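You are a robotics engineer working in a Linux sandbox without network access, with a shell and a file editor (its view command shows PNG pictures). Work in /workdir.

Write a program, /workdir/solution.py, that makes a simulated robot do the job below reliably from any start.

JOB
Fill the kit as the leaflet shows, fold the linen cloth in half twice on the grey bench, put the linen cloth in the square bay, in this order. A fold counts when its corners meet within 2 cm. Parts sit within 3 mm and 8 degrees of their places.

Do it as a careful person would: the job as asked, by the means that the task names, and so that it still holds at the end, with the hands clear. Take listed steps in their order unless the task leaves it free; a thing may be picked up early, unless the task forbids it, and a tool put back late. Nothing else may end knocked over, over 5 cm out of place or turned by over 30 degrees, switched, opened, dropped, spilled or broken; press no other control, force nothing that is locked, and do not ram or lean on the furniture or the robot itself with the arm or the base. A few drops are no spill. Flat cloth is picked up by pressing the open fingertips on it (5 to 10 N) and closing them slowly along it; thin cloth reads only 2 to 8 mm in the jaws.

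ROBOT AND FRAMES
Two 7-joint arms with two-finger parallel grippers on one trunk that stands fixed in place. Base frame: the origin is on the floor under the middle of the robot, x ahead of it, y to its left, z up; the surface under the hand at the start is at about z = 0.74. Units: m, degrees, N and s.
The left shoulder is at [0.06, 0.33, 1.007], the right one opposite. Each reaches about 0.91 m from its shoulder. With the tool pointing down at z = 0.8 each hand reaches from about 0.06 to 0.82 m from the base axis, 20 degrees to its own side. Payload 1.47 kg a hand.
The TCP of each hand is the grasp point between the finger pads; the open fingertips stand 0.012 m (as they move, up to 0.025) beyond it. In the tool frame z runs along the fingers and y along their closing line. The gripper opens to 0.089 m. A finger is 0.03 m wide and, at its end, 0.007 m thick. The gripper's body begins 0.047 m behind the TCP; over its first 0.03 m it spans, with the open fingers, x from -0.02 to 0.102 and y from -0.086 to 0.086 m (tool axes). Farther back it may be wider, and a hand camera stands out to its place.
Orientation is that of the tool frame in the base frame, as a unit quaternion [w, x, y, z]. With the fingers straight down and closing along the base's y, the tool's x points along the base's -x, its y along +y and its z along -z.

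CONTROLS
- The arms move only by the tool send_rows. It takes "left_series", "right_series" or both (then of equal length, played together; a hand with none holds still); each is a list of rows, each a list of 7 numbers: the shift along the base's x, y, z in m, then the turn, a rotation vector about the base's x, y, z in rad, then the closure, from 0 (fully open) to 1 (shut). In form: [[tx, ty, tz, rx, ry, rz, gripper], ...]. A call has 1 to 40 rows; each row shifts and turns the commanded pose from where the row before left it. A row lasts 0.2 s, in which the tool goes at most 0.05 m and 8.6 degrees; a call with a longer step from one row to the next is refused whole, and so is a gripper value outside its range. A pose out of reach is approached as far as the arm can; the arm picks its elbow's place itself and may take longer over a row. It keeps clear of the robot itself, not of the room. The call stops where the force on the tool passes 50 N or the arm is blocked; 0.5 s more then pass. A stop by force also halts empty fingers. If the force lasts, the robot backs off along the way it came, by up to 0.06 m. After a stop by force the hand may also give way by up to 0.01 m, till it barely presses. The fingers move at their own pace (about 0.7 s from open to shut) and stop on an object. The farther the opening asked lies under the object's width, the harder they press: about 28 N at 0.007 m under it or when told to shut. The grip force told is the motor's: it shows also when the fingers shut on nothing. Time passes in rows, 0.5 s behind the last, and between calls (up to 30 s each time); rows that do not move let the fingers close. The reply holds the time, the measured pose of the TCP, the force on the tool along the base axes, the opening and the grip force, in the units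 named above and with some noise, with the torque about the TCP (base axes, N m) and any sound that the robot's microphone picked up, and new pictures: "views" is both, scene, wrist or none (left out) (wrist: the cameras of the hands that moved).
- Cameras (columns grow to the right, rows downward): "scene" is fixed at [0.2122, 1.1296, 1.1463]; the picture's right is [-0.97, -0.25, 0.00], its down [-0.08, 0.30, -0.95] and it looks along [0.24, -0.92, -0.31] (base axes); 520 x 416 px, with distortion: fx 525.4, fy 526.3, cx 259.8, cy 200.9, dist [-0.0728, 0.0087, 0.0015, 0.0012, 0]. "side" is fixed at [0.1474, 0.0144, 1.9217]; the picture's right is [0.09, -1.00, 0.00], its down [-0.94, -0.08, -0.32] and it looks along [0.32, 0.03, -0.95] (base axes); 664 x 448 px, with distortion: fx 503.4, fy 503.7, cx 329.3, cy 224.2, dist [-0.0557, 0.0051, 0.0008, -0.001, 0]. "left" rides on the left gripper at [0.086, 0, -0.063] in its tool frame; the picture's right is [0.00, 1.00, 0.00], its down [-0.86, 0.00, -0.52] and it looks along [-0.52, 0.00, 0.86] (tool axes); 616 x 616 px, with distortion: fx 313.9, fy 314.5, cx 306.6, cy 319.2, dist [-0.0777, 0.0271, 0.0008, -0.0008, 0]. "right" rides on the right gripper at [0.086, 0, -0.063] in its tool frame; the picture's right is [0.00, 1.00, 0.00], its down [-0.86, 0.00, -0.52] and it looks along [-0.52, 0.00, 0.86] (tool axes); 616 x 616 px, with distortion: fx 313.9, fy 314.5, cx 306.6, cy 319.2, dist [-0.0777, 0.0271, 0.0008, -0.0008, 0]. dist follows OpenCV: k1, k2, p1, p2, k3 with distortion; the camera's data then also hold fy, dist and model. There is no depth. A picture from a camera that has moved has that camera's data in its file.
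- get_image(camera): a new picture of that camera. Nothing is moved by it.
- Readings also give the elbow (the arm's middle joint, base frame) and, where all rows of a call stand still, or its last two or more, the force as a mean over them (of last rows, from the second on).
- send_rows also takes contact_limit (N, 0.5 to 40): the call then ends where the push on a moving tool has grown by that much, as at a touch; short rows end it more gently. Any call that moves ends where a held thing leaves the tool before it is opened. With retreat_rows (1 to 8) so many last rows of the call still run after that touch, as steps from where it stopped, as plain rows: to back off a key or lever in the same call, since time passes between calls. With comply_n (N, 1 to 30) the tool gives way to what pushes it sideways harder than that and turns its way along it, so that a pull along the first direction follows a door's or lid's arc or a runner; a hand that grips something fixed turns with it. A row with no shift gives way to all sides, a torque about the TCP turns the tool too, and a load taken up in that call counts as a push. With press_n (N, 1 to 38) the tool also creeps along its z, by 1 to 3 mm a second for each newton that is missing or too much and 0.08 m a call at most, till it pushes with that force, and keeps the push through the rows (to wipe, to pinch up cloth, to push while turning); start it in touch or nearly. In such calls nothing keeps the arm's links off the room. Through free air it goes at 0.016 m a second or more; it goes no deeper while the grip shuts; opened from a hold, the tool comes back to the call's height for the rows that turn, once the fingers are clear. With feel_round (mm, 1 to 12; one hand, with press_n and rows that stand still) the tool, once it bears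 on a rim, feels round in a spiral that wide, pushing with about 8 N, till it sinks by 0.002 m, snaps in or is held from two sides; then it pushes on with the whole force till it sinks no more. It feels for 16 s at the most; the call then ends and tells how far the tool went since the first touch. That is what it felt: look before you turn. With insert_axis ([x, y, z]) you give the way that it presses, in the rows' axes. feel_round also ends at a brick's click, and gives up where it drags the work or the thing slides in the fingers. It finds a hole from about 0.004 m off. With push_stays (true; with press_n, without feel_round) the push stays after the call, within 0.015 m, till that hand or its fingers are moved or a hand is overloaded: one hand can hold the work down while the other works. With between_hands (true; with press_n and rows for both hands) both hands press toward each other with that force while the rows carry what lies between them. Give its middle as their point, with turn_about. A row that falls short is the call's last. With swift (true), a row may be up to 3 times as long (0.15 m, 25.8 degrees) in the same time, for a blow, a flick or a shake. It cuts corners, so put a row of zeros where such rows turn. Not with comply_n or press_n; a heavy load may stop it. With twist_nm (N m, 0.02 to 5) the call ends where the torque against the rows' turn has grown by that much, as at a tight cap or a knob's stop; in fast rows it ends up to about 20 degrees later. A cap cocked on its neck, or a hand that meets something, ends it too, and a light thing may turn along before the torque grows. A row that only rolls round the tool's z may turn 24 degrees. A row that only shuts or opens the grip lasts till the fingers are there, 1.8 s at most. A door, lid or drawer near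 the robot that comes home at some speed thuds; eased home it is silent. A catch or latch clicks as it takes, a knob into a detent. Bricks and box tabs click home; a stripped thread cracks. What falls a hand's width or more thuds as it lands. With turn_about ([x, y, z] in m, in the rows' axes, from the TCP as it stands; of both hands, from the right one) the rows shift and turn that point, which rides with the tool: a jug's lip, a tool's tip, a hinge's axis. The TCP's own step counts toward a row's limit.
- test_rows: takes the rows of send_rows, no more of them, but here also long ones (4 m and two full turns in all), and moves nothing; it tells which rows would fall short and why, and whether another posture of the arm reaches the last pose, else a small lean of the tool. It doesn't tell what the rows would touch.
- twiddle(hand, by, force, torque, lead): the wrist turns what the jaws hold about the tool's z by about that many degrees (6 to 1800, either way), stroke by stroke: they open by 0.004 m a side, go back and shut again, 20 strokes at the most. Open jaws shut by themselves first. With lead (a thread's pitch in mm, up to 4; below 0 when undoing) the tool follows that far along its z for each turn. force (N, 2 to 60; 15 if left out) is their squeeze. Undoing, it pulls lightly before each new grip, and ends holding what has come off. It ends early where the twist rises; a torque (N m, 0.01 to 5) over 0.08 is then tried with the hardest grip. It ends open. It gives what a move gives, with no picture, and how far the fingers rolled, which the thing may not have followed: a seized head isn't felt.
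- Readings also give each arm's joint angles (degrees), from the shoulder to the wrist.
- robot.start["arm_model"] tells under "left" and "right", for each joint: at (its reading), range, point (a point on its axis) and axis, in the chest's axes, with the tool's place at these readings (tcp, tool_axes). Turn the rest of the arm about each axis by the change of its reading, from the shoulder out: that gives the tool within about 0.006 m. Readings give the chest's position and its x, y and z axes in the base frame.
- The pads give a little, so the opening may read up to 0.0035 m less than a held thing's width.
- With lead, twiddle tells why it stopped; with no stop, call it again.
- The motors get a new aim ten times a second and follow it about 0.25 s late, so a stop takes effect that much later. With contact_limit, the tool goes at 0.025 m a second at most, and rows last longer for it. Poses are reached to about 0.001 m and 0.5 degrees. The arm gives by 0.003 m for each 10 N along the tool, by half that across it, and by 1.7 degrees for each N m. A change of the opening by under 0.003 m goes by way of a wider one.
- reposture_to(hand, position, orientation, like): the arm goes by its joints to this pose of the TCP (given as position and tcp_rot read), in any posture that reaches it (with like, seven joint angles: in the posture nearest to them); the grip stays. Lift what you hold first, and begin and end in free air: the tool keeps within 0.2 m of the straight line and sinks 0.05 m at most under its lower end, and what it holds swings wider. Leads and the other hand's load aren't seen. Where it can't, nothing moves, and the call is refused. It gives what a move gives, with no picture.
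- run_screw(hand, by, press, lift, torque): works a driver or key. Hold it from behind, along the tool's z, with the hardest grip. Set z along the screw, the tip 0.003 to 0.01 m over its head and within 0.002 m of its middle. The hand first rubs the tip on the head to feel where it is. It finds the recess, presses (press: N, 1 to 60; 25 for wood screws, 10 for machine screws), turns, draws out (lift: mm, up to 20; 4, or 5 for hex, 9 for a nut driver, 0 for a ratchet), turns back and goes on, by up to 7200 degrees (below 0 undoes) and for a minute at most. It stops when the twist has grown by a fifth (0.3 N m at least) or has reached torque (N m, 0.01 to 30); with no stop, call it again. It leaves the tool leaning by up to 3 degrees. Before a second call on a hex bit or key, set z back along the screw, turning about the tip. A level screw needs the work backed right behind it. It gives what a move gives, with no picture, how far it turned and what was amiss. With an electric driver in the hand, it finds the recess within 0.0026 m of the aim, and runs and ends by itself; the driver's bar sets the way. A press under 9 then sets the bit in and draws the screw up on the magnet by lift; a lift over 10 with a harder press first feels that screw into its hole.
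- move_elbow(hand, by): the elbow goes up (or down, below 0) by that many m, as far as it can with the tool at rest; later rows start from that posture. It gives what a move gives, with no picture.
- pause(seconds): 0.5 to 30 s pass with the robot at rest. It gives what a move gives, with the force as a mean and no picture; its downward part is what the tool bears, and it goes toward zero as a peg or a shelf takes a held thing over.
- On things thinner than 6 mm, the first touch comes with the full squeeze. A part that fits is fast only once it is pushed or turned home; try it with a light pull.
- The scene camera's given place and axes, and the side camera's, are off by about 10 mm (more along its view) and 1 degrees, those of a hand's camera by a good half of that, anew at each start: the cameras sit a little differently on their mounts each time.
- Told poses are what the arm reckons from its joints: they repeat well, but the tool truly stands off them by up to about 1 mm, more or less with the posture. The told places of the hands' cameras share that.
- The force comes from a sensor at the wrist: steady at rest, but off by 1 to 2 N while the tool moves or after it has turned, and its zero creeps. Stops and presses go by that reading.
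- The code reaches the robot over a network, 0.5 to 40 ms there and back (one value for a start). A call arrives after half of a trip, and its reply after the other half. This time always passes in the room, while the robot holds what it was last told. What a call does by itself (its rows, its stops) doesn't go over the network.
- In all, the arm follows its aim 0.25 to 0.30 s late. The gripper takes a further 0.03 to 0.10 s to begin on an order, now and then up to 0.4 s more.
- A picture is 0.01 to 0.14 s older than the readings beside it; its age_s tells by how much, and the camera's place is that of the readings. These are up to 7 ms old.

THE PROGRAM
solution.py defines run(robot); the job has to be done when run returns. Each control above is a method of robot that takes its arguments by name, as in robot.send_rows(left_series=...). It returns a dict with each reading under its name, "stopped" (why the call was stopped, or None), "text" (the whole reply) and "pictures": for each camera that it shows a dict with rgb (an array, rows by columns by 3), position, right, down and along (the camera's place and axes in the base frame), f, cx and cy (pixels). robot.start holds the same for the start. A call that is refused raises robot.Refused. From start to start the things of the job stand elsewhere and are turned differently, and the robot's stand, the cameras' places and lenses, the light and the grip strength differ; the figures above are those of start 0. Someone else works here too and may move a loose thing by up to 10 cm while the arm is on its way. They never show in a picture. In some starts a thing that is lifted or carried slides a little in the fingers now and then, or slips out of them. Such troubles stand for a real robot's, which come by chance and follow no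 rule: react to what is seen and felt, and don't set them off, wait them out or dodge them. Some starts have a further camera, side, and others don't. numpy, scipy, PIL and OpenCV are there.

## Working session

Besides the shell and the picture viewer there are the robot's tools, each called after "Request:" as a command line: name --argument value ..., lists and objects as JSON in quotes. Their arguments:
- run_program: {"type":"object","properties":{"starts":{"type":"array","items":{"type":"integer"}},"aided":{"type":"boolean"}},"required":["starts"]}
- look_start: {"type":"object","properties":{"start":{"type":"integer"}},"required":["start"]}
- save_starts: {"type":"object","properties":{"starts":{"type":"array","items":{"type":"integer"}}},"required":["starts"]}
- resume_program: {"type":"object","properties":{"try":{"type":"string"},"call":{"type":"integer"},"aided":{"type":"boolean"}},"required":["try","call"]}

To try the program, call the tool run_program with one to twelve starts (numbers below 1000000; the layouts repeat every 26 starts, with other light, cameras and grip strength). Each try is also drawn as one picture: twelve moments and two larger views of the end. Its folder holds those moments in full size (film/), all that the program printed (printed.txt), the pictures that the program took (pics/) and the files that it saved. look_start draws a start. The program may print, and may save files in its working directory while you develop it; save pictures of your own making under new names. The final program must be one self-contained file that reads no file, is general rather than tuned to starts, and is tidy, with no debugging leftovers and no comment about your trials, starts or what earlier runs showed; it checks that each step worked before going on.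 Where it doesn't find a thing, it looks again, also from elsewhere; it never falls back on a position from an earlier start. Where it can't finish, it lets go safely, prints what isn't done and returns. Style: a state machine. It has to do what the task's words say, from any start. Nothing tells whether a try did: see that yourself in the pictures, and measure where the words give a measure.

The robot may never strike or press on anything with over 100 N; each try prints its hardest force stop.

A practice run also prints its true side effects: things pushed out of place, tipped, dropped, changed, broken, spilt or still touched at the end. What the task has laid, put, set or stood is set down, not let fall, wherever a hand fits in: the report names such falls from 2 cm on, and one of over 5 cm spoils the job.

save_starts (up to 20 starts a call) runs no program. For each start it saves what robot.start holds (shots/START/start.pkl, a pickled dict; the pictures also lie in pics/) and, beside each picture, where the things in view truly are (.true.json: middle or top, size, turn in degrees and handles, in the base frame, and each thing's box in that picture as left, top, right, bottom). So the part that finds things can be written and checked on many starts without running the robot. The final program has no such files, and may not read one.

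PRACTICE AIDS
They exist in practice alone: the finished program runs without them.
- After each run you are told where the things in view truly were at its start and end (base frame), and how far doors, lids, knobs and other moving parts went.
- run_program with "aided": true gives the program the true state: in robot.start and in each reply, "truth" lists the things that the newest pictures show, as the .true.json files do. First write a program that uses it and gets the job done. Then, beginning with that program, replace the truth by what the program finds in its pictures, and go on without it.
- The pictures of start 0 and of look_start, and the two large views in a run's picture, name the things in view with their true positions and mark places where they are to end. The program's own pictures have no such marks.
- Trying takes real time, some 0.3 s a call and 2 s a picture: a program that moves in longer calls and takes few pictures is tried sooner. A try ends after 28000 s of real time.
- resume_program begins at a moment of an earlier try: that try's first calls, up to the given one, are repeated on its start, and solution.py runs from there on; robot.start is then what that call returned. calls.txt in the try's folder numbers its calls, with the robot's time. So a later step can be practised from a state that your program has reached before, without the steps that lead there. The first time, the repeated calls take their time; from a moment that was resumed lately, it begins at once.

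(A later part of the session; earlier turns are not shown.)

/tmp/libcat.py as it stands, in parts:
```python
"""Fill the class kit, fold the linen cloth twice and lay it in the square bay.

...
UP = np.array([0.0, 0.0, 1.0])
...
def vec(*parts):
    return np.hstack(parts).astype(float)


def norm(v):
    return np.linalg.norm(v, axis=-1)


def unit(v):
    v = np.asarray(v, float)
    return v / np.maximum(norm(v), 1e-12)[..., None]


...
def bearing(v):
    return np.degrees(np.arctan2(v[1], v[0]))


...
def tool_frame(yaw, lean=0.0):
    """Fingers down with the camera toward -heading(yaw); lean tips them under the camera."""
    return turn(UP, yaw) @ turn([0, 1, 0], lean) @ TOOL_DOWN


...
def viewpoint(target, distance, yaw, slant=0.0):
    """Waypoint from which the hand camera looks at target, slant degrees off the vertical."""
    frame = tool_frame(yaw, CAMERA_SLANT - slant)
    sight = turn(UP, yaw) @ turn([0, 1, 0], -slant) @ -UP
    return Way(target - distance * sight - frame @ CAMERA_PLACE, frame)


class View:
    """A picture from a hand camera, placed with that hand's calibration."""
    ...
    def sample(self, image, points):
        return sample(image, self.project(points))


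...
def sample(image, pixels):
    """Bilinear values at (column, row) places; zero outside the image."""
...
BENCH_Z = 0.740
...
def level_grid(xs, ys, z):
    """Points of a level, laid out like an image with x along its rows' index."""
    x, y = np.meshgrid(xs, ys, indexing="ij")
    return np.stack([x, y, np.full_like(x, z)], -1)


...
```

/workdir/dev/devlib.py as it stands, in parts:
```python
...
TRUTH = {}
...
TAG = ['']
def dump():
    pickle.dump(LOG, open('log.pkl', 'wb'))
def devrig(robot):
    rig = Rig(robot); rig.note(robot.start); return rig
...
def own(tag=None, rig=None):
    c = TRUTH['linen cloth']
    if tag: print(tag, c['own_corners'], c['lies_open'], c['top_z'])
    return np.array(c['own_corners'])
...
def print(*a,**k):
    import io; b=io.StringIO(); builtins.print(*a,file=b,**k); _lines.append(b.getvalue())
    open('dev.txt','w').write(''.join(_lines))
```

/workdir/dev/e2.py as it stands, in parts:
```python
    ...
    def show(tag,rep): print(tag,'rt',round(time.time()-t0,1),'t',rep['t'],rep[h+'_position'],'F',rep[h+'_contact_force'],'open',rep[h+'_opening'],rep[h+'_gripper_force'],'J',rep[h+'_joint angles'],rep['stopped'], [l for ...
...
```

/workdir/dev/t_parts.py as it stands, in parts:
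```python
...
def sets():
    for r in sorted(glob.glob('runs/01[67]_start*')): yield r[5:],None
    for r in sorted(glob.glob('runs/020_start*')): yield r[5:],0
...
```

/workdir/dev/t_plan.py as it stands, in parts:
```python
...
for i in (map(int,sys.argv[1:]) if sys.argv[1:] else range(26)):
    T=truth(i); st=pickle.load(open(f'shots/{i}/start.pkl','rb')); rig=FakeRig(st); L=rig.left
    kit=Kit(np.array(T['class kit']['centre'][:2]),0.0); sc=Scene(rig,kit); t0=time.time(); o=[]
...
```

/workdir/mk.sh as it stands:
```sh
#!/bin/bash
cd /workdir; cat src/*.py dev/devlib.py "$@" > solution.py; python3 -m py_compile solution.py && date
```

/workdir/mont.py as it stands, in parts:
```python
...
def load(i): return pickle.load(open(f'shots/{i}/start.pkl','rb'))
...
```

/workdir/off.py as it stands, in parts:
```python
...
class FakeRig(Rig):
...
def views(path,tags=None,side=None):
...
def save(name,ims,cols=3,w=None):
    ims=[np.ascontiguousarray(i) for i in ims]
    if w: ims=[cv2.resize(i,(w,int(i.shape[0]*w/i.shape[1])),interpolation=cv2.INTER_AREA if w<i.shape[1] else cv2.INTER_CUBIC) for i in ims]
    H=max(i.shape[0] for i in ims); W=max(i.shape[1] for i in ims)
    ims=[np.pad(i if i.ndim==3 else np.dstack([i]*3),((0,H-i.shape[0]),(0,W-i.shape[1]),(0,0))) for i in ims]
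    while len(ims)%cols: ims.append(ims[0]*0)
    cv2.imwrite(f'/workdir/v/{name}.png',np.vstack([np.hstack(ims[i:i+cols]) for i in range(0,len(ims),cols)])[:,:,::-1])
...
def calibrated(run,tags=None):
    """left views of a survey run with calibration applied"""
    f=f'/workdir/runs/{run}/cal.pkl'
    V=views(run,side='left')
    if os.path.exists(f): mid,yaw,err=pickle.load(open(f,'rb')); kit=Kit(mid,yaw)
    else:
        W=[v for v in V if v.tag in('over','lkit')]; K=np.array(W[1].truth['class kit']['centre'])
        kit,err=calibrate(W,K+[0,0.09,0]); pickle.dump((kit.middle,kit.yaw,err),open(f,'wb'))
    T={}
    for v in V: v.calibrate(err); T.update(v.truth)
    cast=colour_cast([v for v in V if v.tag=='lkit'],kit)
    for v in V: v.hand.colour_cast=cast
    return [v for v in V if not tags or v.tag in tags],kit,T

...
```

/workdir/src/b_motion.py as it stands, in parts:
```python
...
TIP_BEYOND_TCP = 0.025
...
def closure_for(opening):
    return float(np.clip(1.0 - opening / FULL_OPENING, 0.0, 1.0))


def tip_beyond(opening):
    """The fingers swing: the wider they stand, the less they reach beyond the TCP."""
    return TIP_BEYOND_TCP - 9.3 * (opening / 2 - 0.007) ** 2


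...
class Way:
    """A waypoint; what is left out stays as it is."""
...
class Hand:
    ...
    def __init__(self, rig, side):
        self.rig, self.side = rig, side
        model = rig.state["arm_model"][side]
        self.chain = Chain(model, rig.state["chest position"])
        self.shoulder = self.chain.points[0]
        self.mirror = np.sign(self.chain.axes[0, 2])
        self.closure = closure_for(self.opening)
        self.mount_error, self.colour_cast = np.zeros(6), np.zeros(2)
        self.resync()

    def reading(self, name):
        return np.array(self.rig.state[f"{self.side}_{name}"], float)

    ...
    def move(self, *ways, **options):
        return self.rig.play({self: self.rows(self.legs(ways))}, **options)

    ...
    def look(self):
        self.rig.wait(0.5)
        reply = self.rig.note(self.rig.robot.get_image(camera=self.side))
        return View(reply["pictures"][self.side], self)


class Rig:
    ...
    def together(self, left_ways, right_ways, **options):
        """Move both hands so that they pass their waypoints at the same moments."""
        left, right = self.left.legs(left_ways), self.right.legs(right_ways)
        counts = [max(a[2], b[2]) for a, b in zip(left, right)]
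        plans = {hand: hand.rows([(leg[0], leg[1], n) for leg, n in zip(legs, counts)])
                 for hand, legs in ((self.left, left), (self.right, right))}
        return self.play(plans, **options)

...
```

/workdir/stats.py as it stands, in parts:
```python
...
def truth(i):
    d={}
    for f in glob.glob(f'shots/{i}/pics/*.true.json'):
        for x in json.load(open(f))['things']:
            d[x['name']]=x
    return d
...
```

```bash
cd /workdir; cat > /tmp/a.py <<'E'
from off import *
ims=[]
for r in sorted(glob.glob('runs/01[67]_start*')):
    V=views(r[5:],['cloth'])
    if not V: continue
    v=V[0]; c=np.array(v.truth['linen cloth']['centre']); g=level_grid(c[0]+np.arange(0.16,-0.16,-0.001),c[1]+np.arange(0.19,-0.19,-0.001),0.742)
    im=v.sample(v.rgb,g).copy()
    for i,q in enumerate(v.truth['linen cloth']['own_corners']): cv2.putText(im,str(i),(int((c[1]+0.19-q[1])*1000)-4,int((c[0]+0.16-q[0])*1000)+4),0,0.5,(255,0,0),1)
    cv2.putText(im,r[5:],(3,14),0,0.5,(255,255,0)); ims.append(im)
save('a',ims,4)
E
./py /tmp/a.py; ls runs/007_start0/pics runs/010_start0/pics runs/012_start0/pics; cat dev/e5.py dev/e7.py dev/e8.py
```

```text
runs/007_start0/pics:
024_side.json
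024_side.png
031_right.json
031_right.png

runs/010_start0/pics:
035_right.json
035_right.png
038_right.json
038_right.png
046_right.json
046_right.png
047_left.json
047_left.png
050_right.json
050_right.png
051_left.json
051_left.png
053_right.json
053_right.png
054_left.json
054_left.png
059_right.json
059_right.png

runs/012_start0/pics:
066_right.json
066_right.png
069_right.json
069_right.png
074_right.json
074_right.png
078_right.json
078_right.png
083_right.json
083_right.png
086_right.json
086_right.png
091_right.json
091_right.png
094_right.json
094_right.png
def run(robot):
    b=Cl(robot); h='right'
    K=np.array([0.512,0.077,0.76]); yb=K[1]-0.197; x0=K[0]-0.167
    RL=down(-270,-35); RR=down(-270,0)
    yl=yb-0.04; w=0.22
    L=lambda x,z:(tip([x,yl,z],RL),RL); Rr=lambda x,z:(tip([x,yl-w,z],RR),RR)
    b.both([L(x0+0.2,1.07)],[Rr(x0+0.2,1.07)],[20]); b.corners('up')
    for w in (0.24,0.25,0.26):
        b.both([L(x0+0.2,1.07),L(x0+0.2,1.07)],[Rr(x0+0.2,1.07)]*2,[2,3]); b.corners('w%.2f'%w); print(b.last['left_contact_force'],b.last['right_contact_force'],b.last['left_opening'],b.last['right_opening'])
        if b.last['right_contact_force'][1]>2: break
    b.pic('side'); b.J()
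    path=[(x0+0.30,1.03),(x0+0.30,1.0),(x0+0.18,0.87),(x0+0.07,0.775),(x0+0.03,0.755)]
    b.both([L(*p) for p in path],[Rr(*p) for p in path],[6,3,7,7,3]); b.corners('laid')
    b.both([(None,None,0.6),(None,None),L(x0,0.85)],[(None,None,0.6),(None,None),Rr(x0,0.85)],[2,2,4]); b.corners('free')
    b.go('left',([0.42,yb+0.15,1.0],None)); b.look()
def pinch2(b,pl,RL,pr,RR,g=0.6):
    tl=tip([*pl,ZT+0.003+0.015*abs(RL[2,0])],RL); tr=tip([*pr,ZT+0.003+0.015*abs(RR[2,0])],RR)
    b.both([(tl+[0,0,0.07],RL,g),(tl,RL,g)],[(tr+[0,0,0.07],RR,g),(tr,RR,g)],[20,4])
    rows=[[0,0,0,0,0,0,g]]*3+[[0,0,0,0,0,0,x] for x in np.linspace(g,1,8)]
    for h in ('left','right'):
        rep=b.send(h,rows,press_n=7,insert_axis=[0,0,-1]); print(' pinch',h,rep['t'],rep[h+'_opening'],rep[h+'_position'],rep[h+'_contact_force'])
def tool_y(y,tilt):
    # closing axis y (horizontal), tilt toward the camera's side
    yaw=np.degrees(np.arctan2(-y[0],y[1])); return down(yaw,-tilt)
def run(robot):
    b=Cl(robot); t0=time.time()
    C=b.corners('s')
    D=[unit(unit((C[(i+1)%4]-C[i])[:2])+unit((C[i-1]-C[i])[:2])) for i in range(4)]
    RL=tool_y(D[1],30); RR=tool_y(D[2],0); print(RL,RR)
    if RR[0,0]<0: RR=tool_y(-D[2],0)
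    pinch2(b,C[1,:2]+0.014*D[1],RL,C[2,:2]+0.014*D[2],RR); C=b.corners('pinched'); b.J()
    for h,i in (('left',1),('right',2)): print(b.R(h).T@(C[i]-b.pos(h))-[0,0,0.025])
    # bring the cloth square and clear of the front edge
    l0=b.pos('left')+0.025*RL[:,2]; r0=b.pos('right')+0.025*RR[:,2]; w=np.linalg.norm(l0-r0); print('w',w)
    l1=np.array([0.66,-0.17,0.76]); r1=l1-[0,w,0]
    b.both([(tip(l0+[0,0,0.015],RL),),(tip(l1,RL),)],[(tip(r0+[0,0,0.015],RR),),(tip(r1,RR),)],[2,8]); C=b.corners('dragged')
    print('rt',time.time()-t0)
    wl=[];wr=[]
    for s,z in ((0.25,0.07),(0.5,0.10),(0.75,0.07),(0.92,0.035),(1.0,0.015)):
        wl.append((tip([*(l1+(C[0]-l1)*s)[:2],ZT+z+0.005],RL),)); wr.append((tip([*(r1+(C[3]-r1)*s)[:2],ZT+z],RR),))
    b.both(wl,wr,[4,3,3,3,3]); b.corners('over'); b.pic('right'); b.pic('left')
    b.both([(None,None,0.6),(None,),(b.pos('left')+[0,0,0.08],)],[(None,None,0.6),(None,),(b.pos('right')+[0,0,0.08],)],[2,2,4]); b.corners('free')
    b.go('left',([0.42,0.05,1.0],None)); b.look(z=0.90); print('rt',time.time()-t0)
def run(robot):
    b=Cl(robot); t0=time.time()
    C=b.corners('s'); D=diags(C)
    b.go('right',([C[3,0]+0.04,C[3,1]+0.0,0.785],down(-180,0))); b.pic('right')
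    b.go('right',([C[0,0]+0.04,C[0,1]-0.02,0.785],down(-180,0))); b.pic('right')
    b.go('right',([0.5,-0.4,0.85],down(-180,0)))
    RL=tool_y(D[1],25); RR=tool_y(-D[2],0)
    pinch2(b,C[1,:2]+0.016*D[1],RL,C[2,:2]+0.016*D[2],RR); C=b.corners('pinched')
    for h,i in (('left',1),('right',2)): print(b.R(h).T@(C[i]-b.pos(h))-[0,0,0.025])
    l0=b.pos('left')+0.025*RL[:,2]; r0=b.pos('right')+0.025*RR[:,2]; w=np.linalg.norm(l0-r0); print('w',w)
    yl=-0.18; w+=0.008
    RL=rz(9)@RL; RR=rz(9)@RR
    def path(P,ns,**kw): return b.both([(tip([x,yl,ZT+z],RL),RL) for x,z in P],[(tip([x,yl-w,ZT+z],RR),RR) for x,z in P],ns,**kw)
    path([(0.58,0.10),(0.55,0.30),(0.55,0.30)],[5,8,5]); b.corners('hang'); print(b.last['left_contact_force'],b.last['right_contact_force'])
    b.pic('right'); b.pic('left')
    path([(0.55,0.27),(0.50,0.22),(0.43,0.14)],[2,5,6]); C=b.corners('half'); b.pic('right'); b.pic('left')
    l1=np.array([0.43,yl,0]); r1=np.array([0.43,yl-w,0]); wl=[];wr=[]
    for s,z in ((0.25,0.115),(0.6,0.07),(0.9,0.03),(1.0,0.012)):
        wl.append((tip([*(l1+(C[0]+[-0.005,-0.005,0]-l1)*s)[:2],ZT+z+0.005],RL),)); wr.append((tip([*(r1+(C[3]+[-0.005,0.005,0]-r1)*s)[:2],ZT+z],RR),))
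    b.both(wl,wr,[3,3,3,3]); b.corners('over'); b.pic('right'); b.pic('left')
    b.both([(None,None,0.6),(None,),(b.pos('left')+[0,0,0.08],)],[(None,None,0.6),(None,),(b.pos('right')+[0,0,0.08],)],[2,2,4]); b.corners('free')
    b.go('left',([0.42,0.05,1.0],None)); b.look(z=0.90); print('rt',time.time()-t0)
```

View /workdir/v/a.png

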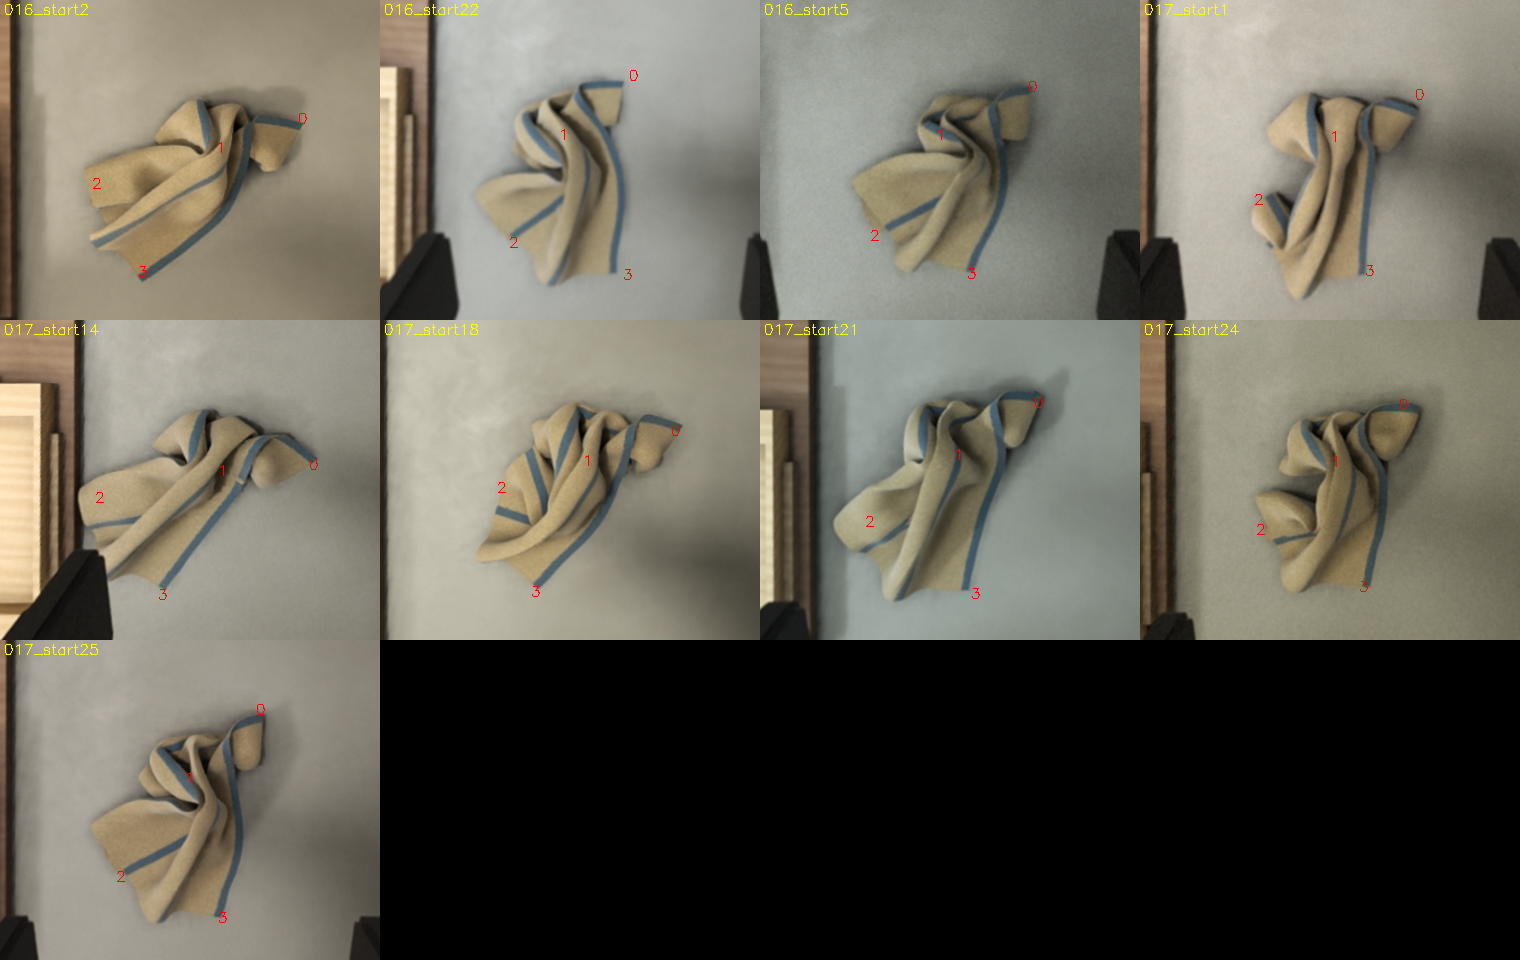

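```bash
cd /workdir; cat stats.py | head -20; cat > /tmp/a.py <<'E'
from off import *
from stats import truth
import json
ims=[]
for i in range(26):
    T=truth(i); st=pickle.load(open(f'shots/{i}/start.pkl','rb')); rig=FakeRig(st)
    K=np.array(T['class kit']['centre']); C=np.array(T['linen cloth']['own_corners']); c=C.mean(0)
    print(i,K[:2],'c3',(C[3]-K)[:2],'c0',(C[0]-K)[:2],'z',C[:,2].max(),'len %.3f head %.0f'%(norm(C[0]-C[3]),bearing(C[0]-C[3])),'Ldist %.2f Rdist %.2f'%(norm(C[3,:2]-(0.06,0.33)),norm(C[0,:2]-(0.06,-0.33))))
    g=level_grid(c[0]+np.arange(0.14,-0.14,-0.0013),c[1]+np.arange(0.15,-0.15,-0.0013),0.742)
    cam='right'; v=View(st['pictures'][cam],rig.right)
    if v.sample(v.clear,C).min()<1 and 'side' in st['pictures']: v=View(st['pictures']['side'],rig.right)
    im=v.sample(v.rgb,g).copy()
    for k,q in enumerate(C): cv2.putText(im,str(k),(int((c[1]+0.15-q[1])/0.0013)-4,int((c[0]+0.14-q[0])/0.0013)+4),0,0.4,(255,0,0),1)
    cv2.putText(im,str(i),(3,14),0,0.5,(255,255,0)); ims.append(im)
save('a',ims,7)
E
./py /tmp/a.py | tail -26
```

```text
import json,pickle,numpy as np,glob
def truth(i):
    d={}
    for f in glob.glob(f'shots/{i}/pics/*.true.json'):
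        for x in json.load(open(f))['things']:
            d[x['name']]=x
    return d
PARTS=['green gel jar', 'blue gel jar', 'pink gel jar', 'purple gel jar', 'beige gel jar', 'ring mould', 'mixing beaker', 'gloss bottle', 'yellow tint bottle', 'red tint bottle', 'small resin bottle']
if __name__=='__main__':
  names=set()
  for i in range(32):
    t=truth(i); names|=set(t)
    k=t['class kit']; c=t['linen cloth']
    P=np.array([t[n]['centre'] for n in PARTS])
    D=np.linalg.norm(P[:,None,:2]-P[None,:,:2],axis=2)+np.eye(11)
    rel=P-np.array(k['centre'])
    print(i,'kit',k['centre'][:2],k['yaw'],'bench',np.round(np.array(t['grey bench']['top'])-k['centre'],3)[:2],'cloth',np.round(np.array(c['centre'])-k['centre'],3)[:2],c['lies_open'],'rel x',rel[:,0].min().round(3),rel[:,0].max().round(3),'y',rel[:,1].min().round(3),rel[:,1].max().round(3),'mind',D.min().round(3),[(n,t[n]['tilt']) for n in PARTS if t[n]['tilt']>0])
  print(names)
  for i in range(32):
    t=truth(i)
0 [0.512 0.077] c3 [-0.049 -0.438] c0 [ 0.132 -0.501] z 0.741 len 0.192 head -19 Ldist 0.80 Rdist 0.59
1 [0.462 0.127] c3 [-0.103 -0.412] c0 [ 0.072 -0.461] z 0.741 len 0.182 head -16 Ldist 0.68 Rdist 0.47
2 [0.362 0.077] c3 [-0.044 -0.32 ] c0 [ 0.11 -0.48] z 0.741 len 0.222 head -46 Ldist 0.63 Rdist 0.42
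3 [ 0.412 -0.023] c3 [-0.088 -0.313] c0 [ 0.043 -0.466] z 0.741 len 0.201 head -49 Ldist 0.72 Rdist 0.43
4 [0.512 0.077] c3 [ 0.023 -0.302] c0 [ 0.133 -0.475] z 0.741 len 0.205 head -58 Ldist 0.73 Rdist 0.59
5 [0.462 0.177] c3 [-0.101 -0.419] c0 [ 0.085 -0.48 ] z 0.741 len 0.196 head -18 Ldist 0.65 Rdist 0.49
6 [0.512 0.027] c3 [-0.044 -0.327] c0 [ 0.067 -0.395] z 0.741 len 0.130 head -31 Ldist 0.75 Rdist 0.52
7 [0.512 0.127] c3 [-0.065 -0.435] c0 [ 0.135 -0.464] z 0.742 len 0.202 head -8 Ldist 0.75 Rdist 0.59
8 [0.462 0.027] c3 [-0.106 -0.398] c0 [ 0.082 -0.408] z 0.741 len 0.188 head -3 Ldist 0.76 Rdist 0.49
9 [0.562 0.027] c3 [-0.086 -0.451] c0 [ 0.044 -0.532] z 0.741 len 0.153 head -32 Ldist 0.86 Rdist 0.57
10 [0.462 0.077] c3 [-0.088 -0.447] c0 [ 0.084 -0.505] z 0.742 len 0.182 head -19 Ldist 0.77 Rdist 0.50
11 [0.512 0.077] c3 [-0.095 -0.423] c0 [ 0.097 -0.471] z 0.741 len 0.198 head -14 Ldist 0.76 Rdist 0.55
12 [0.462 0.127] c3 [-0.066 -0.414] c0 [ 0.102 -0.481] z 0.743 len 0.181 head -22 Ldist 0.70 Rdist 0.50
13 [0.512 0.177] c3 [-0.129 -0.43 ] c0 [ 0.058 -0.464] z 0.741 len 0.190 head -10 Ldist 0.67 Rdist 0.51
14 [0.462 0.077] c3 [-0.088 -0.281] c0 [ 0.042 -0.432] z 0.741 len 0.199 head -49 Ldist 0.62 Rdist 0.44
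15 [0.412 0.077] c3 [-0.007 -0.485] c0 [ 0.187 -0.446] z 0.741 len 0.198 head 11 Ldist 0.81 Rdist 0.54
16 [ 0.512 -0.023] c3 [-0.011 -0.287] c0 [ 0.078 -0.461] z 0.741 len 0.195 head -63 Ldist 0.78 Rdist 0.55
17 [0.562 0.127] c3 [-0.128 -0.328] c0 [ 0.033 -0.459] z 0.741 len 0.208 head -39 Ldist 0.65 Rdist 0.54
18 [0.462 0.027] c3 [-0.017 -0.348] c0 [ 0.144 -0.488] z 0.742 len 0.213 head -41 Ldist 0.76 Rdist 0.56
19 [0.462 0.127] c3 [-0.118 -0.348] c0 [ 0.084 -0.406] z 0.742 len 0.210 head -16 Ldist 0.62 Rdist 0.49
20 [0.562 0.077] c3 [-0.137 -0.296] c0 [-0.007 -0.449] z 0.741 len 0.201 head -50 Ldist 0.66 Rdist 0.50
21 [0.462 0.077] c3 [-0.056 -0.342] c0 [ 0.135 -0.405] z 0.742 len 0.201 head -18 Ldist 0.69 Rdist 0.54
22 [ 0.512 -0.073] c3 [-0.094 -0.389] c0 [ 0.105 -0.395] z 0.741 len 0.199 head -2 Ldist 0.87 Rdist 0.57
23 [0.362 0.077] c3 [-0.085 -0.33 ] c0 [ 0.066 -0.482] z 0.741 len 0.214 head -45 Ldist 0.62 Rdist 0.38
24 [0.512 0.027] c3 [-0.046 -0.392] c0 [ 0.136 -0.431] z 0.741 len 0.186 head -12 Ldist 0.80 Rdist 0.59
25 [0.512 0.077] c3 [-0.062 -0.408] c0 [ 0.146 -0.446] z 0.741 len 0.211 head -10 Ldist 0.77 Rdist 0.60
```

View /workdir/v/a.png

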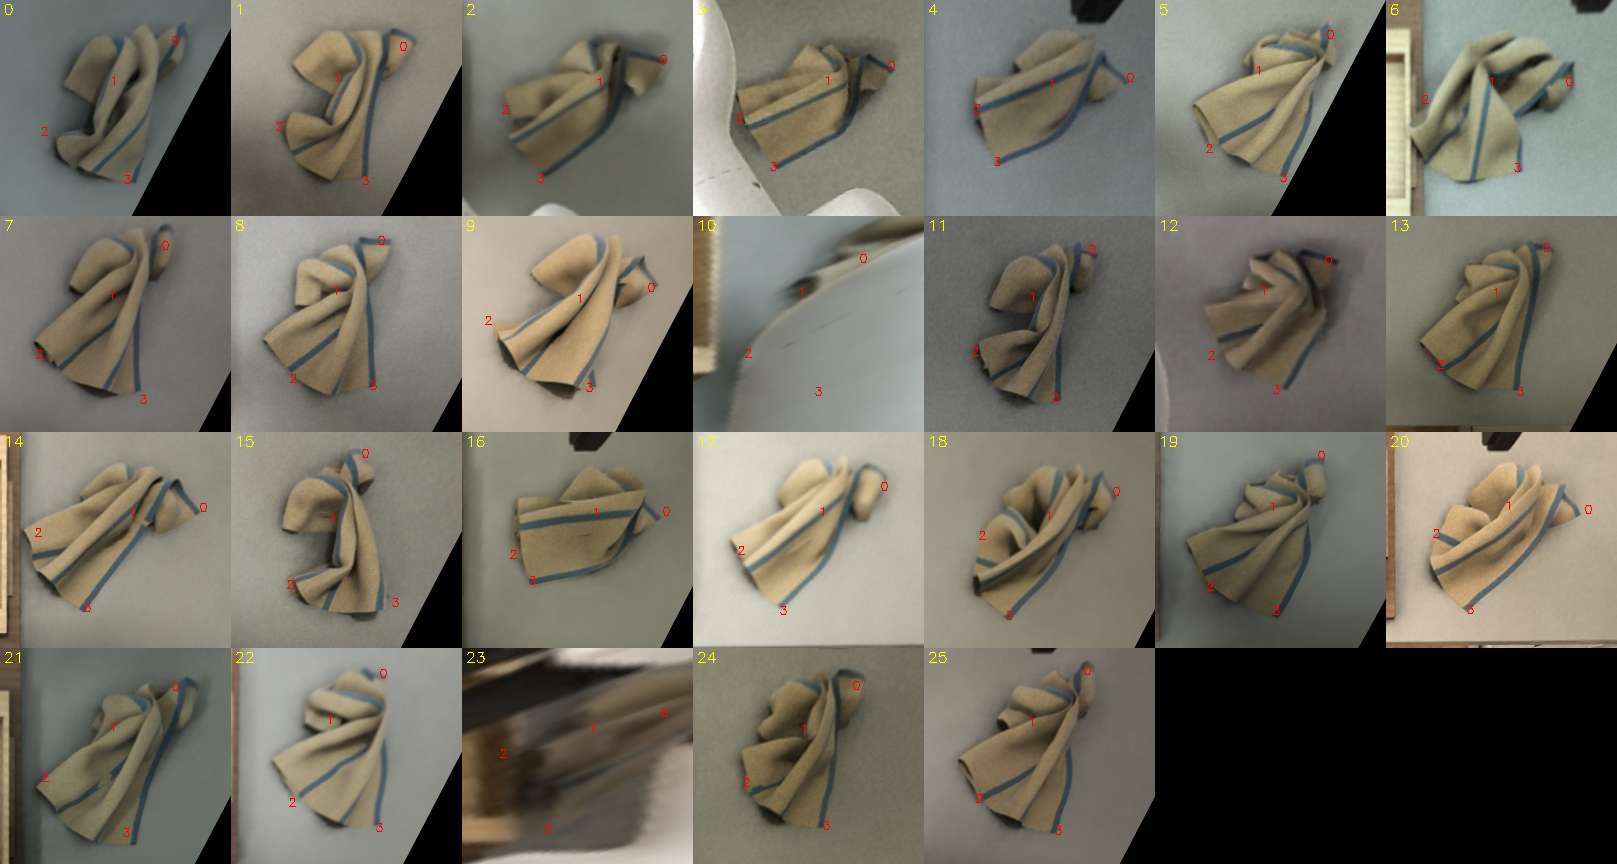

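```bash
cd /workdir; cat > /tmp/a.py <<'E'
import pickle
st=pickle.load(open('shots/0/start.pkl','rb'))
open('dev/arm.py','w').write('\nARM_MODEL='+repr(st['arm_model'])+'\n')
E
./py /tmp/a.py; wc -c dev/arm.py; tail -12 runs/007_start0/calls.txt; cat runs/007_start0/printed.txt | tail -12 | cut -c1-250
cat > dev/cl1.py <<'E'

def crig(robot):
    if 'arm_model' not in robot.start: robot.start['arm_model']=ARM_MODEL
    rig=devrig(robot); np.set_printoptions(precision=3); return rig
def tipway(p,frame,closure=None,**k): return Way(vec(p)-TIP_BEYOND_TCP*frame[:,2],frame,closure,**k)
def tip(h): return h.position+TIP_BEYOND_TCP*h.frame[:,2]
def above(p,frame,opening,h,z=BENCH_Z):
    """lowest corner of the fingertip over p"""
    low=0.015*frame[:,0]*(-np.sign(frame[2,0]) if abs(frame[2,0])>0.1 else 0)
    return Way(vec(p[:2],z+h)-low-tip_beyond(opening)*frame[:,2],frame,closure_for(opening))
def squeeze(h,n=7,rows=10):
    h.move(Way(rows=3),Way(closure=1.0,rows=rows),press_n=n,insert_axis=[0,0,-1])
    print('  pinch',h.side,round(h.rig.state['t']),'tip',tip(h),'open',round(h.opening*1000,1),h.force)
def gaps(tag):
    C=own(); c=TRUTH['linen cloth']; print(tag,C.round(3).tolist(),c['lies_open'],c['top_z'],'gaps',[f'{i}{j}:{norm(C[i]-C[j])*1000:.0f}' for i in range(4) for j in range(i+1,4)]); return C
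def toplook(rig,c,d=0.30,tag=''):
    TAG[0]=tag; w=viewpoint(vec(c[:2],BENCH_Z),d,-180,18); w.closure=0; rig.right.move(Way(vec(rig.right.position[:2],max(rig.right.position[2],0.85))),w); return rig.right.look()
E
cat > dev/f1.py <<'E'
def run(robot):
  rig=crig(robot); L,R=rig.left,rig.right
  try:
    C=gaps('start'); toplook(rig,C.mean(0),tag='flat'); C=gaps('flat')
    o=np.argsort(C[:,1]); rm,lm=C[o[:2]].mean(0),C[o[2:]].mean(0); u=unit(rm-lm); yaw=bearing(u)+180
    FL,FR=tool_frame(yaw,30),tool_frame(yaw,0); op=0.04
    pl,pr=lm+0.010*u,rm-0.018*u
    rig.together([Way(vec(L.position[:2],0.9)),above(pl,FL,op,0.08),above(pl,FL,op,0.004)],[Way(),above(pr,FR,op,0.08),above(pr,FR,op,0.004)])
    squeeze(L); squeeze(R); TAG[0]='pinched'; R.look(); L.look(); gaps('pinched')
    l0,r0=tip(L),tip(R); d=np.cross(u,UP); d*=np.sign(d[0])
    def path(P,**k): rig.together([tipway(l0+s*d+z*UP,FL,step=st) for s,z,st in P],[tipway(r0+s*d+z*UP+0.003*u,FR,step=st) for s,z,st in P],**k)
    path([(0,0.16,0.02),(0.04,0.16,0.02)]); TAG[0]='hang'; L.look(); gaps('hang'); print(L.force,R.force)
    path([(0.02,0.135,0.015),(-0.02,0.095,0.015),(-0.07,0.04,0.015),(-0.10,0.012,0.015),(-0.12,0.004,0.015)]); TAG[0]='down'; L.look(); gaps('down')
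    rig.together([Way(closure=0.6,rows=3),Way(),Way(L.position+0.08*UP,step=0.02)],[Way(closure=0.6,rows=3),Way(),Way(R.position+0.08*UP,step=0.02)])
    L.move(Way(vec(0.42,0.1,1.0))); toplook(rig,own().mean(0)-0.05*d,0.25,'fold1'); gaps('fold1')
  finally: dump()
E
./mk.sh dev/arm.py dev/cl1.py dev/f1.py
```

```text
1496 dev/arm.py
12 31.5 s get_image
13 33.2 s send_rows
14 33.3 s get_image
15 34.9 s send_rows
16 39.4 s send_rows
17 41.0 s send_rows
18 41.0 s get_image
19 46.9 s send_rows
20 50.4 s send_rows
21 53.0 s send_rows
22 56.0 s send_rows
23 56.0 s get_image
up t 39.4 [[0.547, -0.164, 1.064], [0.55, -0.187, 0.833], [0.565, -0.453, 0.864], [0.545, -0.386, 1.068]] 0.11 1.091
w0.24 t 41.0 [[0.546, -0.166, 1.064], [0.544, -0.202, 0.835], [0.549, -0.468, 0.867], [0.546, -0.403, 1.07]] 0.11 1.091
[-1.1, -3.2, -1.2] [-0.2, 2.6, 1.4] 0.0013 0.002
  J [-122.8, -26.7, 150.6, 74.1, 46.0, 67.7, -70.0] [-9.4, 2.2, 1.5, 93.3, -0.1, 84.1, 82.1] [0.123, -0.3391, 1.2979]
laid t 46.9 [[0.376, -0.163, 0.75], [0.617, -0.215, 0.741], [0.574, -0.483, 0.741], [0.376, -0.406, 0.754]] 0.85 0.776
free t 50.4 [[0.361, -0.163, 0.753], [0.617, -0.215, 0.741], [0.574, -0.483, 0.741], [0.344, -0.395, 0.757]] 0.93 0.758
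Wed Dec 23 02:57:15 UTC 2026
```

Request:
resume_program --try "007_start0" --call 22 --aided true

```text
start 0: the program ran to its end; ended at 94 s after 21 calls; force stops 0; side effects: none; picture: runs/022_start0/film.png
truly, at the start (base frame, m): green gel jar middle [0.432, 0.355, 0.766], turned -100.0 degrees; blue gel jar middle [0.445, 0.298, 0.766], turned 0.0 degrees; pink gel jar middle [0.364, 0.533, 0.754], turned -78.0 degrees; purple gel jar middle [0.515, 0.377, 0.766], turned 95.0 degrees; beige gel jar middle [0.505, 0.295, 0.766], turned 107.0 degrees; ring mould middle [0.427, 0.523, 0.751], turned 147.0 degrees; mixing beaker middle [0.626, 0.405, 0.772], turned 27.0 degrees; gloss bottle middle [0.385, 0.438, 0.791], turned 125.0 degrees; yellow tint bottle middle [0.377, 0.35, 0.787], turned -49.0 degrees; red tint bottle middle [0.666, 0.339, 0.787], turned 37.0 degrees; small resin bottle middle [0.588, 0.497, 0.787], turned 167.0 degrees; linen cloth middle [0.571, -0.324, 0.76], its own corners [[0.644, -0.424, 0.741], [0.592, -0.345, 0.741], [0.525, -0.253, 0.741], [0.463, -0.361, 0.741]], 25% lying open; grey bench top [0.735, 0.205, 0.74], turned -90.0 degrees; square bay top [0.512, -0.006, 0.757], turned -90.0 degrees; class kit middle [0.512, 0.077, 0.762], turned -90.0 degrees; kit board middle [0.63, 0.175, 0.75], turned -90.0 degrees
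truly, at the end (base frame, m): green gel jar middle [0.432, 0.355, 0.766], turned -100.0 degrees; blue gel jar middle [0.445, 0.298, 0.766], turned 0.0 degrees; pink gel jar middle [0.364, 0.533, 0.754], turned -78.0 degrees; purple gel jar middle [0.515, 0.377, 0.766], turned 95.0 degrees; beige gel jar middle [0.505, 0.295, 0.766], turned 107.0 degrees; ring mould middle [0.427, 0.523, 0.751], turned 147.0 degrees; mixing beaker middle [0.626, 0.405, 0.772], turned 27.0 degrees; gloss bottle middle [0.385, 0.438, 0.791], turned 125.0 degrees; yellow tint bottle middle [0.377, 0.35, 0.787], turned -49.0 degrees; red tint bottle middle [0.666, 0.339, 0.787], turned 37.0 degrees; small resin bottle middle [0.588, 0.497, 0.787], turned 167.0 degrees; linen cloth middle [0.414, -0.309, 0.743], its own corners [[0.493, -0.17, 0.741], [0.499, -0.207, 0.742], [0.441, -0.463, 0.741], [0.445, -0.404, 0.741]], 50% lying open; grey bench top [0.735, 0.205, 0.74], turned -90.0 degrees; square bay top [0.512, -0.006, 0.757], turned -90.0 degrees; class kit middle [0.512, 0.077, 0.762], turned -90.0 degrees; kit board middle [0.63, 0.175, 0.75], turned -90.0 degrees
```

```bash
cd /workdir; cat > show <<'E'
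#!/bin/bash
# show [run] : dev.txt and a sheet of all logged views
cd /workdir; r=${1:-$(ls runs | tail -1)}; cut -c1-260 runs/$r/dev.txt
cat > /tmp/show.py <<F
from off import *
V=views('$r'); V=V[${2:-0}:]; ims=[]
for v in V:
    im=v.rgb.copy(); cv2.putText(im,v.tag+' '+v.hand.side,(5,25),0,0.9,(255,255,0),2); ims.append(im)
save('a',ims,${3:-4},${4:-390})
F
./py /tmp/show.py
E
chmod +x show; ./show
```

```text
start [[0.361, -0.163, 0.753], [0.617, -0.215, 0.741], [0.574, -0.483, 0.741], [0.344, -0.396, 0.757]] 0.93 0.758 gaps ['01:262', '02:385', '03:234', '12:271', '13:328', '23:246']
flat [[0.361, -0.163, 0.753], [0.617, -0.215, 0.741], [0.574, -0.483, 0.741], [0.344, -0.396, 0.757]] 0.93 0.758 gaps ['01:262', '02:385', '03:234', '12:271', '13:328', '23:246']
  pinch left 68 tip [ 0.488 -0.214  0.748] open 2.0 [-1.7  1.   7.5]
  pinch right 72 tip [ 0.462 -0.422  0.741] open 2.0 [-0.9  0.   6.7]
pinched [[0.376, -0.159, 0.748], [0.604, -0.211, 0.741], [0.558, -0.481, 0.741], [0.355, -0.4, 0.756]] 0.85 0.757 gaps ['01:234', '02:370', '03:242', '12:274', '13:313', '23:219']
hang [[0.522, -0.182, 0.775], [0.535, -0.21, 0.775], [0.503, -0.476, 0.794], [0.481, -0.419, 0.781]] 0.09 0.911 gaps ['01:31', '02:295', '03:241', '12:269', '13:216', '23:62']
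[-1.2  0.4 -0.4] [-0.4 -0.9  0.9]
down [[0.478, -0.162, 0.741], [0.487, -0.199, 0.742], [0.443, -0.463, 0.741], [0.445, -0.405, 0.741]] 0.48 0.757 gaps ['01:38', '02:303', '03:245', '12:268', '13:210', '23:58']
fold1 [[0.493, -0.17, 0.741], [0.499, -0.207, 0.742], [0.441, -0.463, 0.741], [0.445, -0.404, 0.741]] 0.5 0.765 gaps ['01:37', '02:298', '03:239', '12:262', '13:204', '23:59']
```

View /workdir/v/a.png

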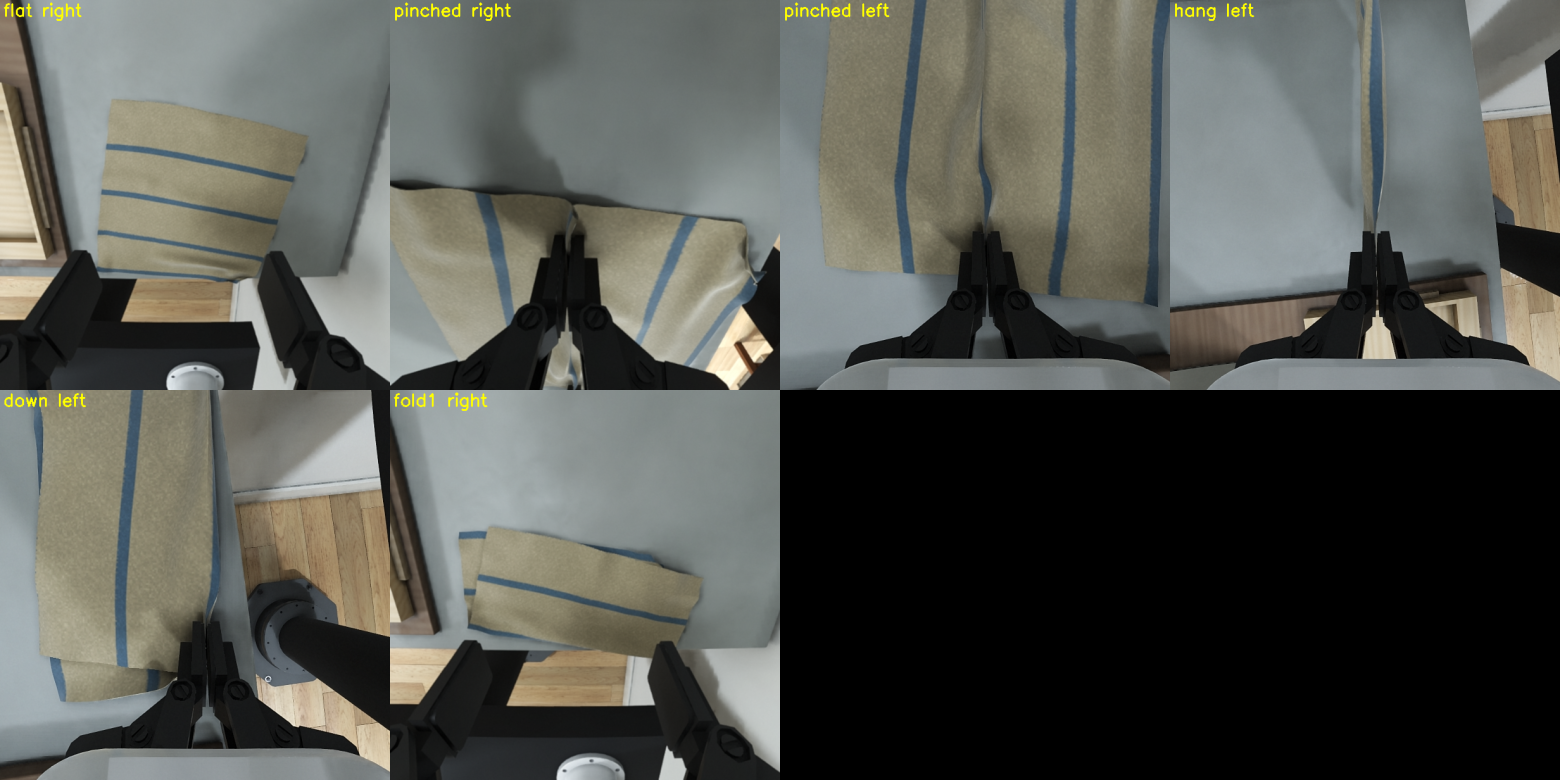

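```bash
cd /workdir; cat > dev/f2.py <<'E'
def diags(C): return [unit((unit(C[(i+1)%4]-C[i])+unit(C[i-1]-C[i]))*(1,1,0)) for i in range(4)]
def near(rig,p,yaw,tag,d=0.14,slant=45):
    TAG[0]=tag; R=rig.right; w=viewpoint(vec(p[:2],BENCH_Z+0.01),d,yaw,slant); w.position[2]=max(w.position[2],0.80); w.closure=0
    R.move(Way(vec(R.position[:2],0.84)),Way(vec(w.position[:2],0.84),w.frame,0.0),w); R.look()
def run(robot):
  rig=crig(robot); L,R=rig.left,rig.right
  try:
    C=gaps('start')
    near(rig,C[3],-180,'c3'); near(rig,C[3],-270,'c3'); near(rig,C[0],-180,'c0')
    for ask in (0.005,0.0035,0.002):
        C=own(); D=diags(C); i=2
        F=tool_frame(bearing(D[i])-90-360); p=C[i]+0.016*D[i]; op=0.035
        R.move(Way(vec(R.position[:2],0.84)),above(p,F,op,0.08),above(p,F,op,0.004))
        R.move(Way(rows=3),Way(closure=closure_for(ask),rows=10),press_n=7,insert_axis=[0,0,-1])
        print('ask',ask,'open',R.opening*1000,R.reading('gripper_force'),tip(R)); t=tip(R)
        R.move(tipway(t+0.08*UP+0.03*D[i],F,step=0.02)); TAG[0]=f'up {ask}'; R.look(); print(R.opening*1000,R.reading('gripper_force'),own()[i]-tip(R))
        R.move(tipway(t+0.004*UP-0.015*D[i],F,step=0.02),Way(closure=0.6,rows=3),Way(),tipway(t+0.06*UP,F,step=0.02))
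        near(rig,own()[i],-200,f'free {ask}'); gaps('free')
  finally: dump()
E
./mk.sh dev/arm.py dev/cl1.py dev/f2.py
```

```text
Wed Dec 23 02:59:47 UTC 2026
```

Request:
resume_program --try "007_start0" --call 22 --aided true

```text
start 0: the program crashed; ended at 114 s after 25 calls; force stops 1, the hardest at 50 N; side effects: none; picture: runs/023_start0/film.png
truly, at the start (base frame, m): green gel jar middle [0.432, 0.355, 0.766], turned -100.0 degrees; blue gel jar middle [0.445, 0.298, 0.766], turned 0.0 degrees; pink gel jar middle [0.364, 0.533, 0.754], turned -78.0 degrees; purple gel jar middle [0.515, 0.377, 0.766], turned 95.0 degrees; beige gel jar middle [0.505, 0.295, 0.766], turned 107.0 degrees; ring mould middle [0.427, 0.523, 0.751], turned 147.0 degrees; mixing beaker middle [0.626, 0.405, 0.772], turned 27.0 degrees; gloss bottle middle [0.385, 0.438, 0.791], turned 125.0 degrees; yellow tint bottle middle [0.377, 0.35, 0.787], turned -49.0 degrees; red tint bottle middle [0.666, 0.339, 0.787], turned 37.0 degrees; small resin bottle middle [0.588, 0.497, 0.787], turned 167.0 degrees; linen cloth middle [0.571, -0.324, 0.76], its own corners [[0.644, -0.424, 0.741], [0.592, -0.345, 0.741], [0.525, -0.253, 0.741], [0.463, -0.361, 0.741]], 25% lying open; grey bench top [0.735, 0.205, 0.74], turned -90.0 degrees; square bay top [0.512, -0.006, 0.757], turned -90.0 degrees; class kit middle [0.512, 0.077, 0.762], turned -90.0 degrees; kit board middle [0.63, 0.175, 0.75], turned -90.0 degrees
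truly, at the end (base frame, m): green gel jar middle [0.432, 0.355, 0.766], turned -100.0 degrees; blue gel jar middle [0.445, 0.298, 0.766], turned 0.0 degrees; pink gel jar middle [0.364, 0.533, 0.754], turned -78.0 degrees; purple gel jar middle [0.515, 0.377, 0.766], turned 95.0 degrees; beige gel jar middle [0.505, 0.295, 0.766], turned 107.0 degrees; ring mould middle [0.427, 0.523, 0.751], turned 147.0 degrees; mixing beaker middle [0.626, 0.405, 0.772], turned 27.0 degrees; gloss bottle middle [0.385, 0.438, 0.791], turned 125.0 degrees; yellow tint bottle middle [0.377, 0.35, 0.787], turned -49.0 degrees; red tint bottle middle [0.666, 0.339, 0.787], turned 37.0 degrees; small resin bottle middle [0.588, 0.497, 0.787], turned 167.0 degrees; linen cloth middle [0.489, -0.357, 0.741], its own corners [[0.383, -0.199, 0.752], [0.639, -0.252, 0.741], [0.588, -0.513, 0.746], [0.363, -0.433, 0.756]], 94% lying open; grey bench top [0.735, 0.205, 0.74], turned -90.0 degrees; square bay top [0.512, -0.006, 0.757], turned -90.0 degrees; class kit middle [0.512, 0.077, 0.762], turned -90.0 degrees; kit board middle [0.63, 0.175, 0.75], turned -90.0 degrees
Traceback (most recent call last):
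  File "solution.py", line 1473, in run
    near(rig,own()[i],-200,f'free {ask}'); gaps('free')
    ~~~~^^^^^^^^^^^^^^^^^^^^^^^^^^^^^^^^^
  File "solution.py", line 1459, in near
    R.move(Way(vec(R.position[:2],0.84)),Way(vec(w.position[:2],0.84),w.frame,0.0),w); R.look()
    ~~~~~~^^^^^^^^^^^^^^^^^^^^^^^^^^^^^^^^^^^^^^^^^^^^^^^^^^^^^^^^^^^^^^^^^^^^^^^^^^^
  File "solution.py", line 257, in move
    return self.rig.play({self: self.rows(self.legs(ways))}, **options)
           ~~~~~~~~~~~~~^^^^^^^^^^^^^^^^^^^^^^^^^^^^^^^^^^^^^^^^^^^^^^^
  File "solution.py", line 339, in play
    raise Trouble(reply["stopped"] or "a pose was out of reach")
<run_path>.Trouble: stopped in row 21 (right hand): the force on the tool passed its limit at 50 N (the readings are from after the stop); the commanded pose is now the measured one
```

```bash
cd /workdir; ./show "" 0 3 500
```

```text
start [[0.361, -0.163, 0.753], [0.617, -0.215, 0.741], [0.574, -0.483, 0.741], [0.344, -0.396, 0.757]] 0.93 0.758 gaps ['01:262', '02:385', '03:234', '12:271', '13:328', '23:246']
ask 0.005 open 2.0 9.9 [ 0.566 -0.469  0.741]
4.7 0.1 [-0.009 -0.018 -0.01 ]
free [[0.371, -0.178, 0.753], [0.627, -0.231, 0.741], [0.583, -0.501, 0.741], [0.351, -0.412, 0.756]] 0.95 0.756 gaps ['01:262', '02:387', '03:235', '12:274', '13:330', '23:249']
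ask 0.0035 open 3.5 0.1 [ 0.575 -0.488  0.741]
3.5 0.6 [-0.003  0.     0.005]
  ! 113.8 ['stopped in row 21 (right hand): the force on the tool passed its limit at 50 N (the readings are from after the stop); the commanded pose is now the measured one']
```

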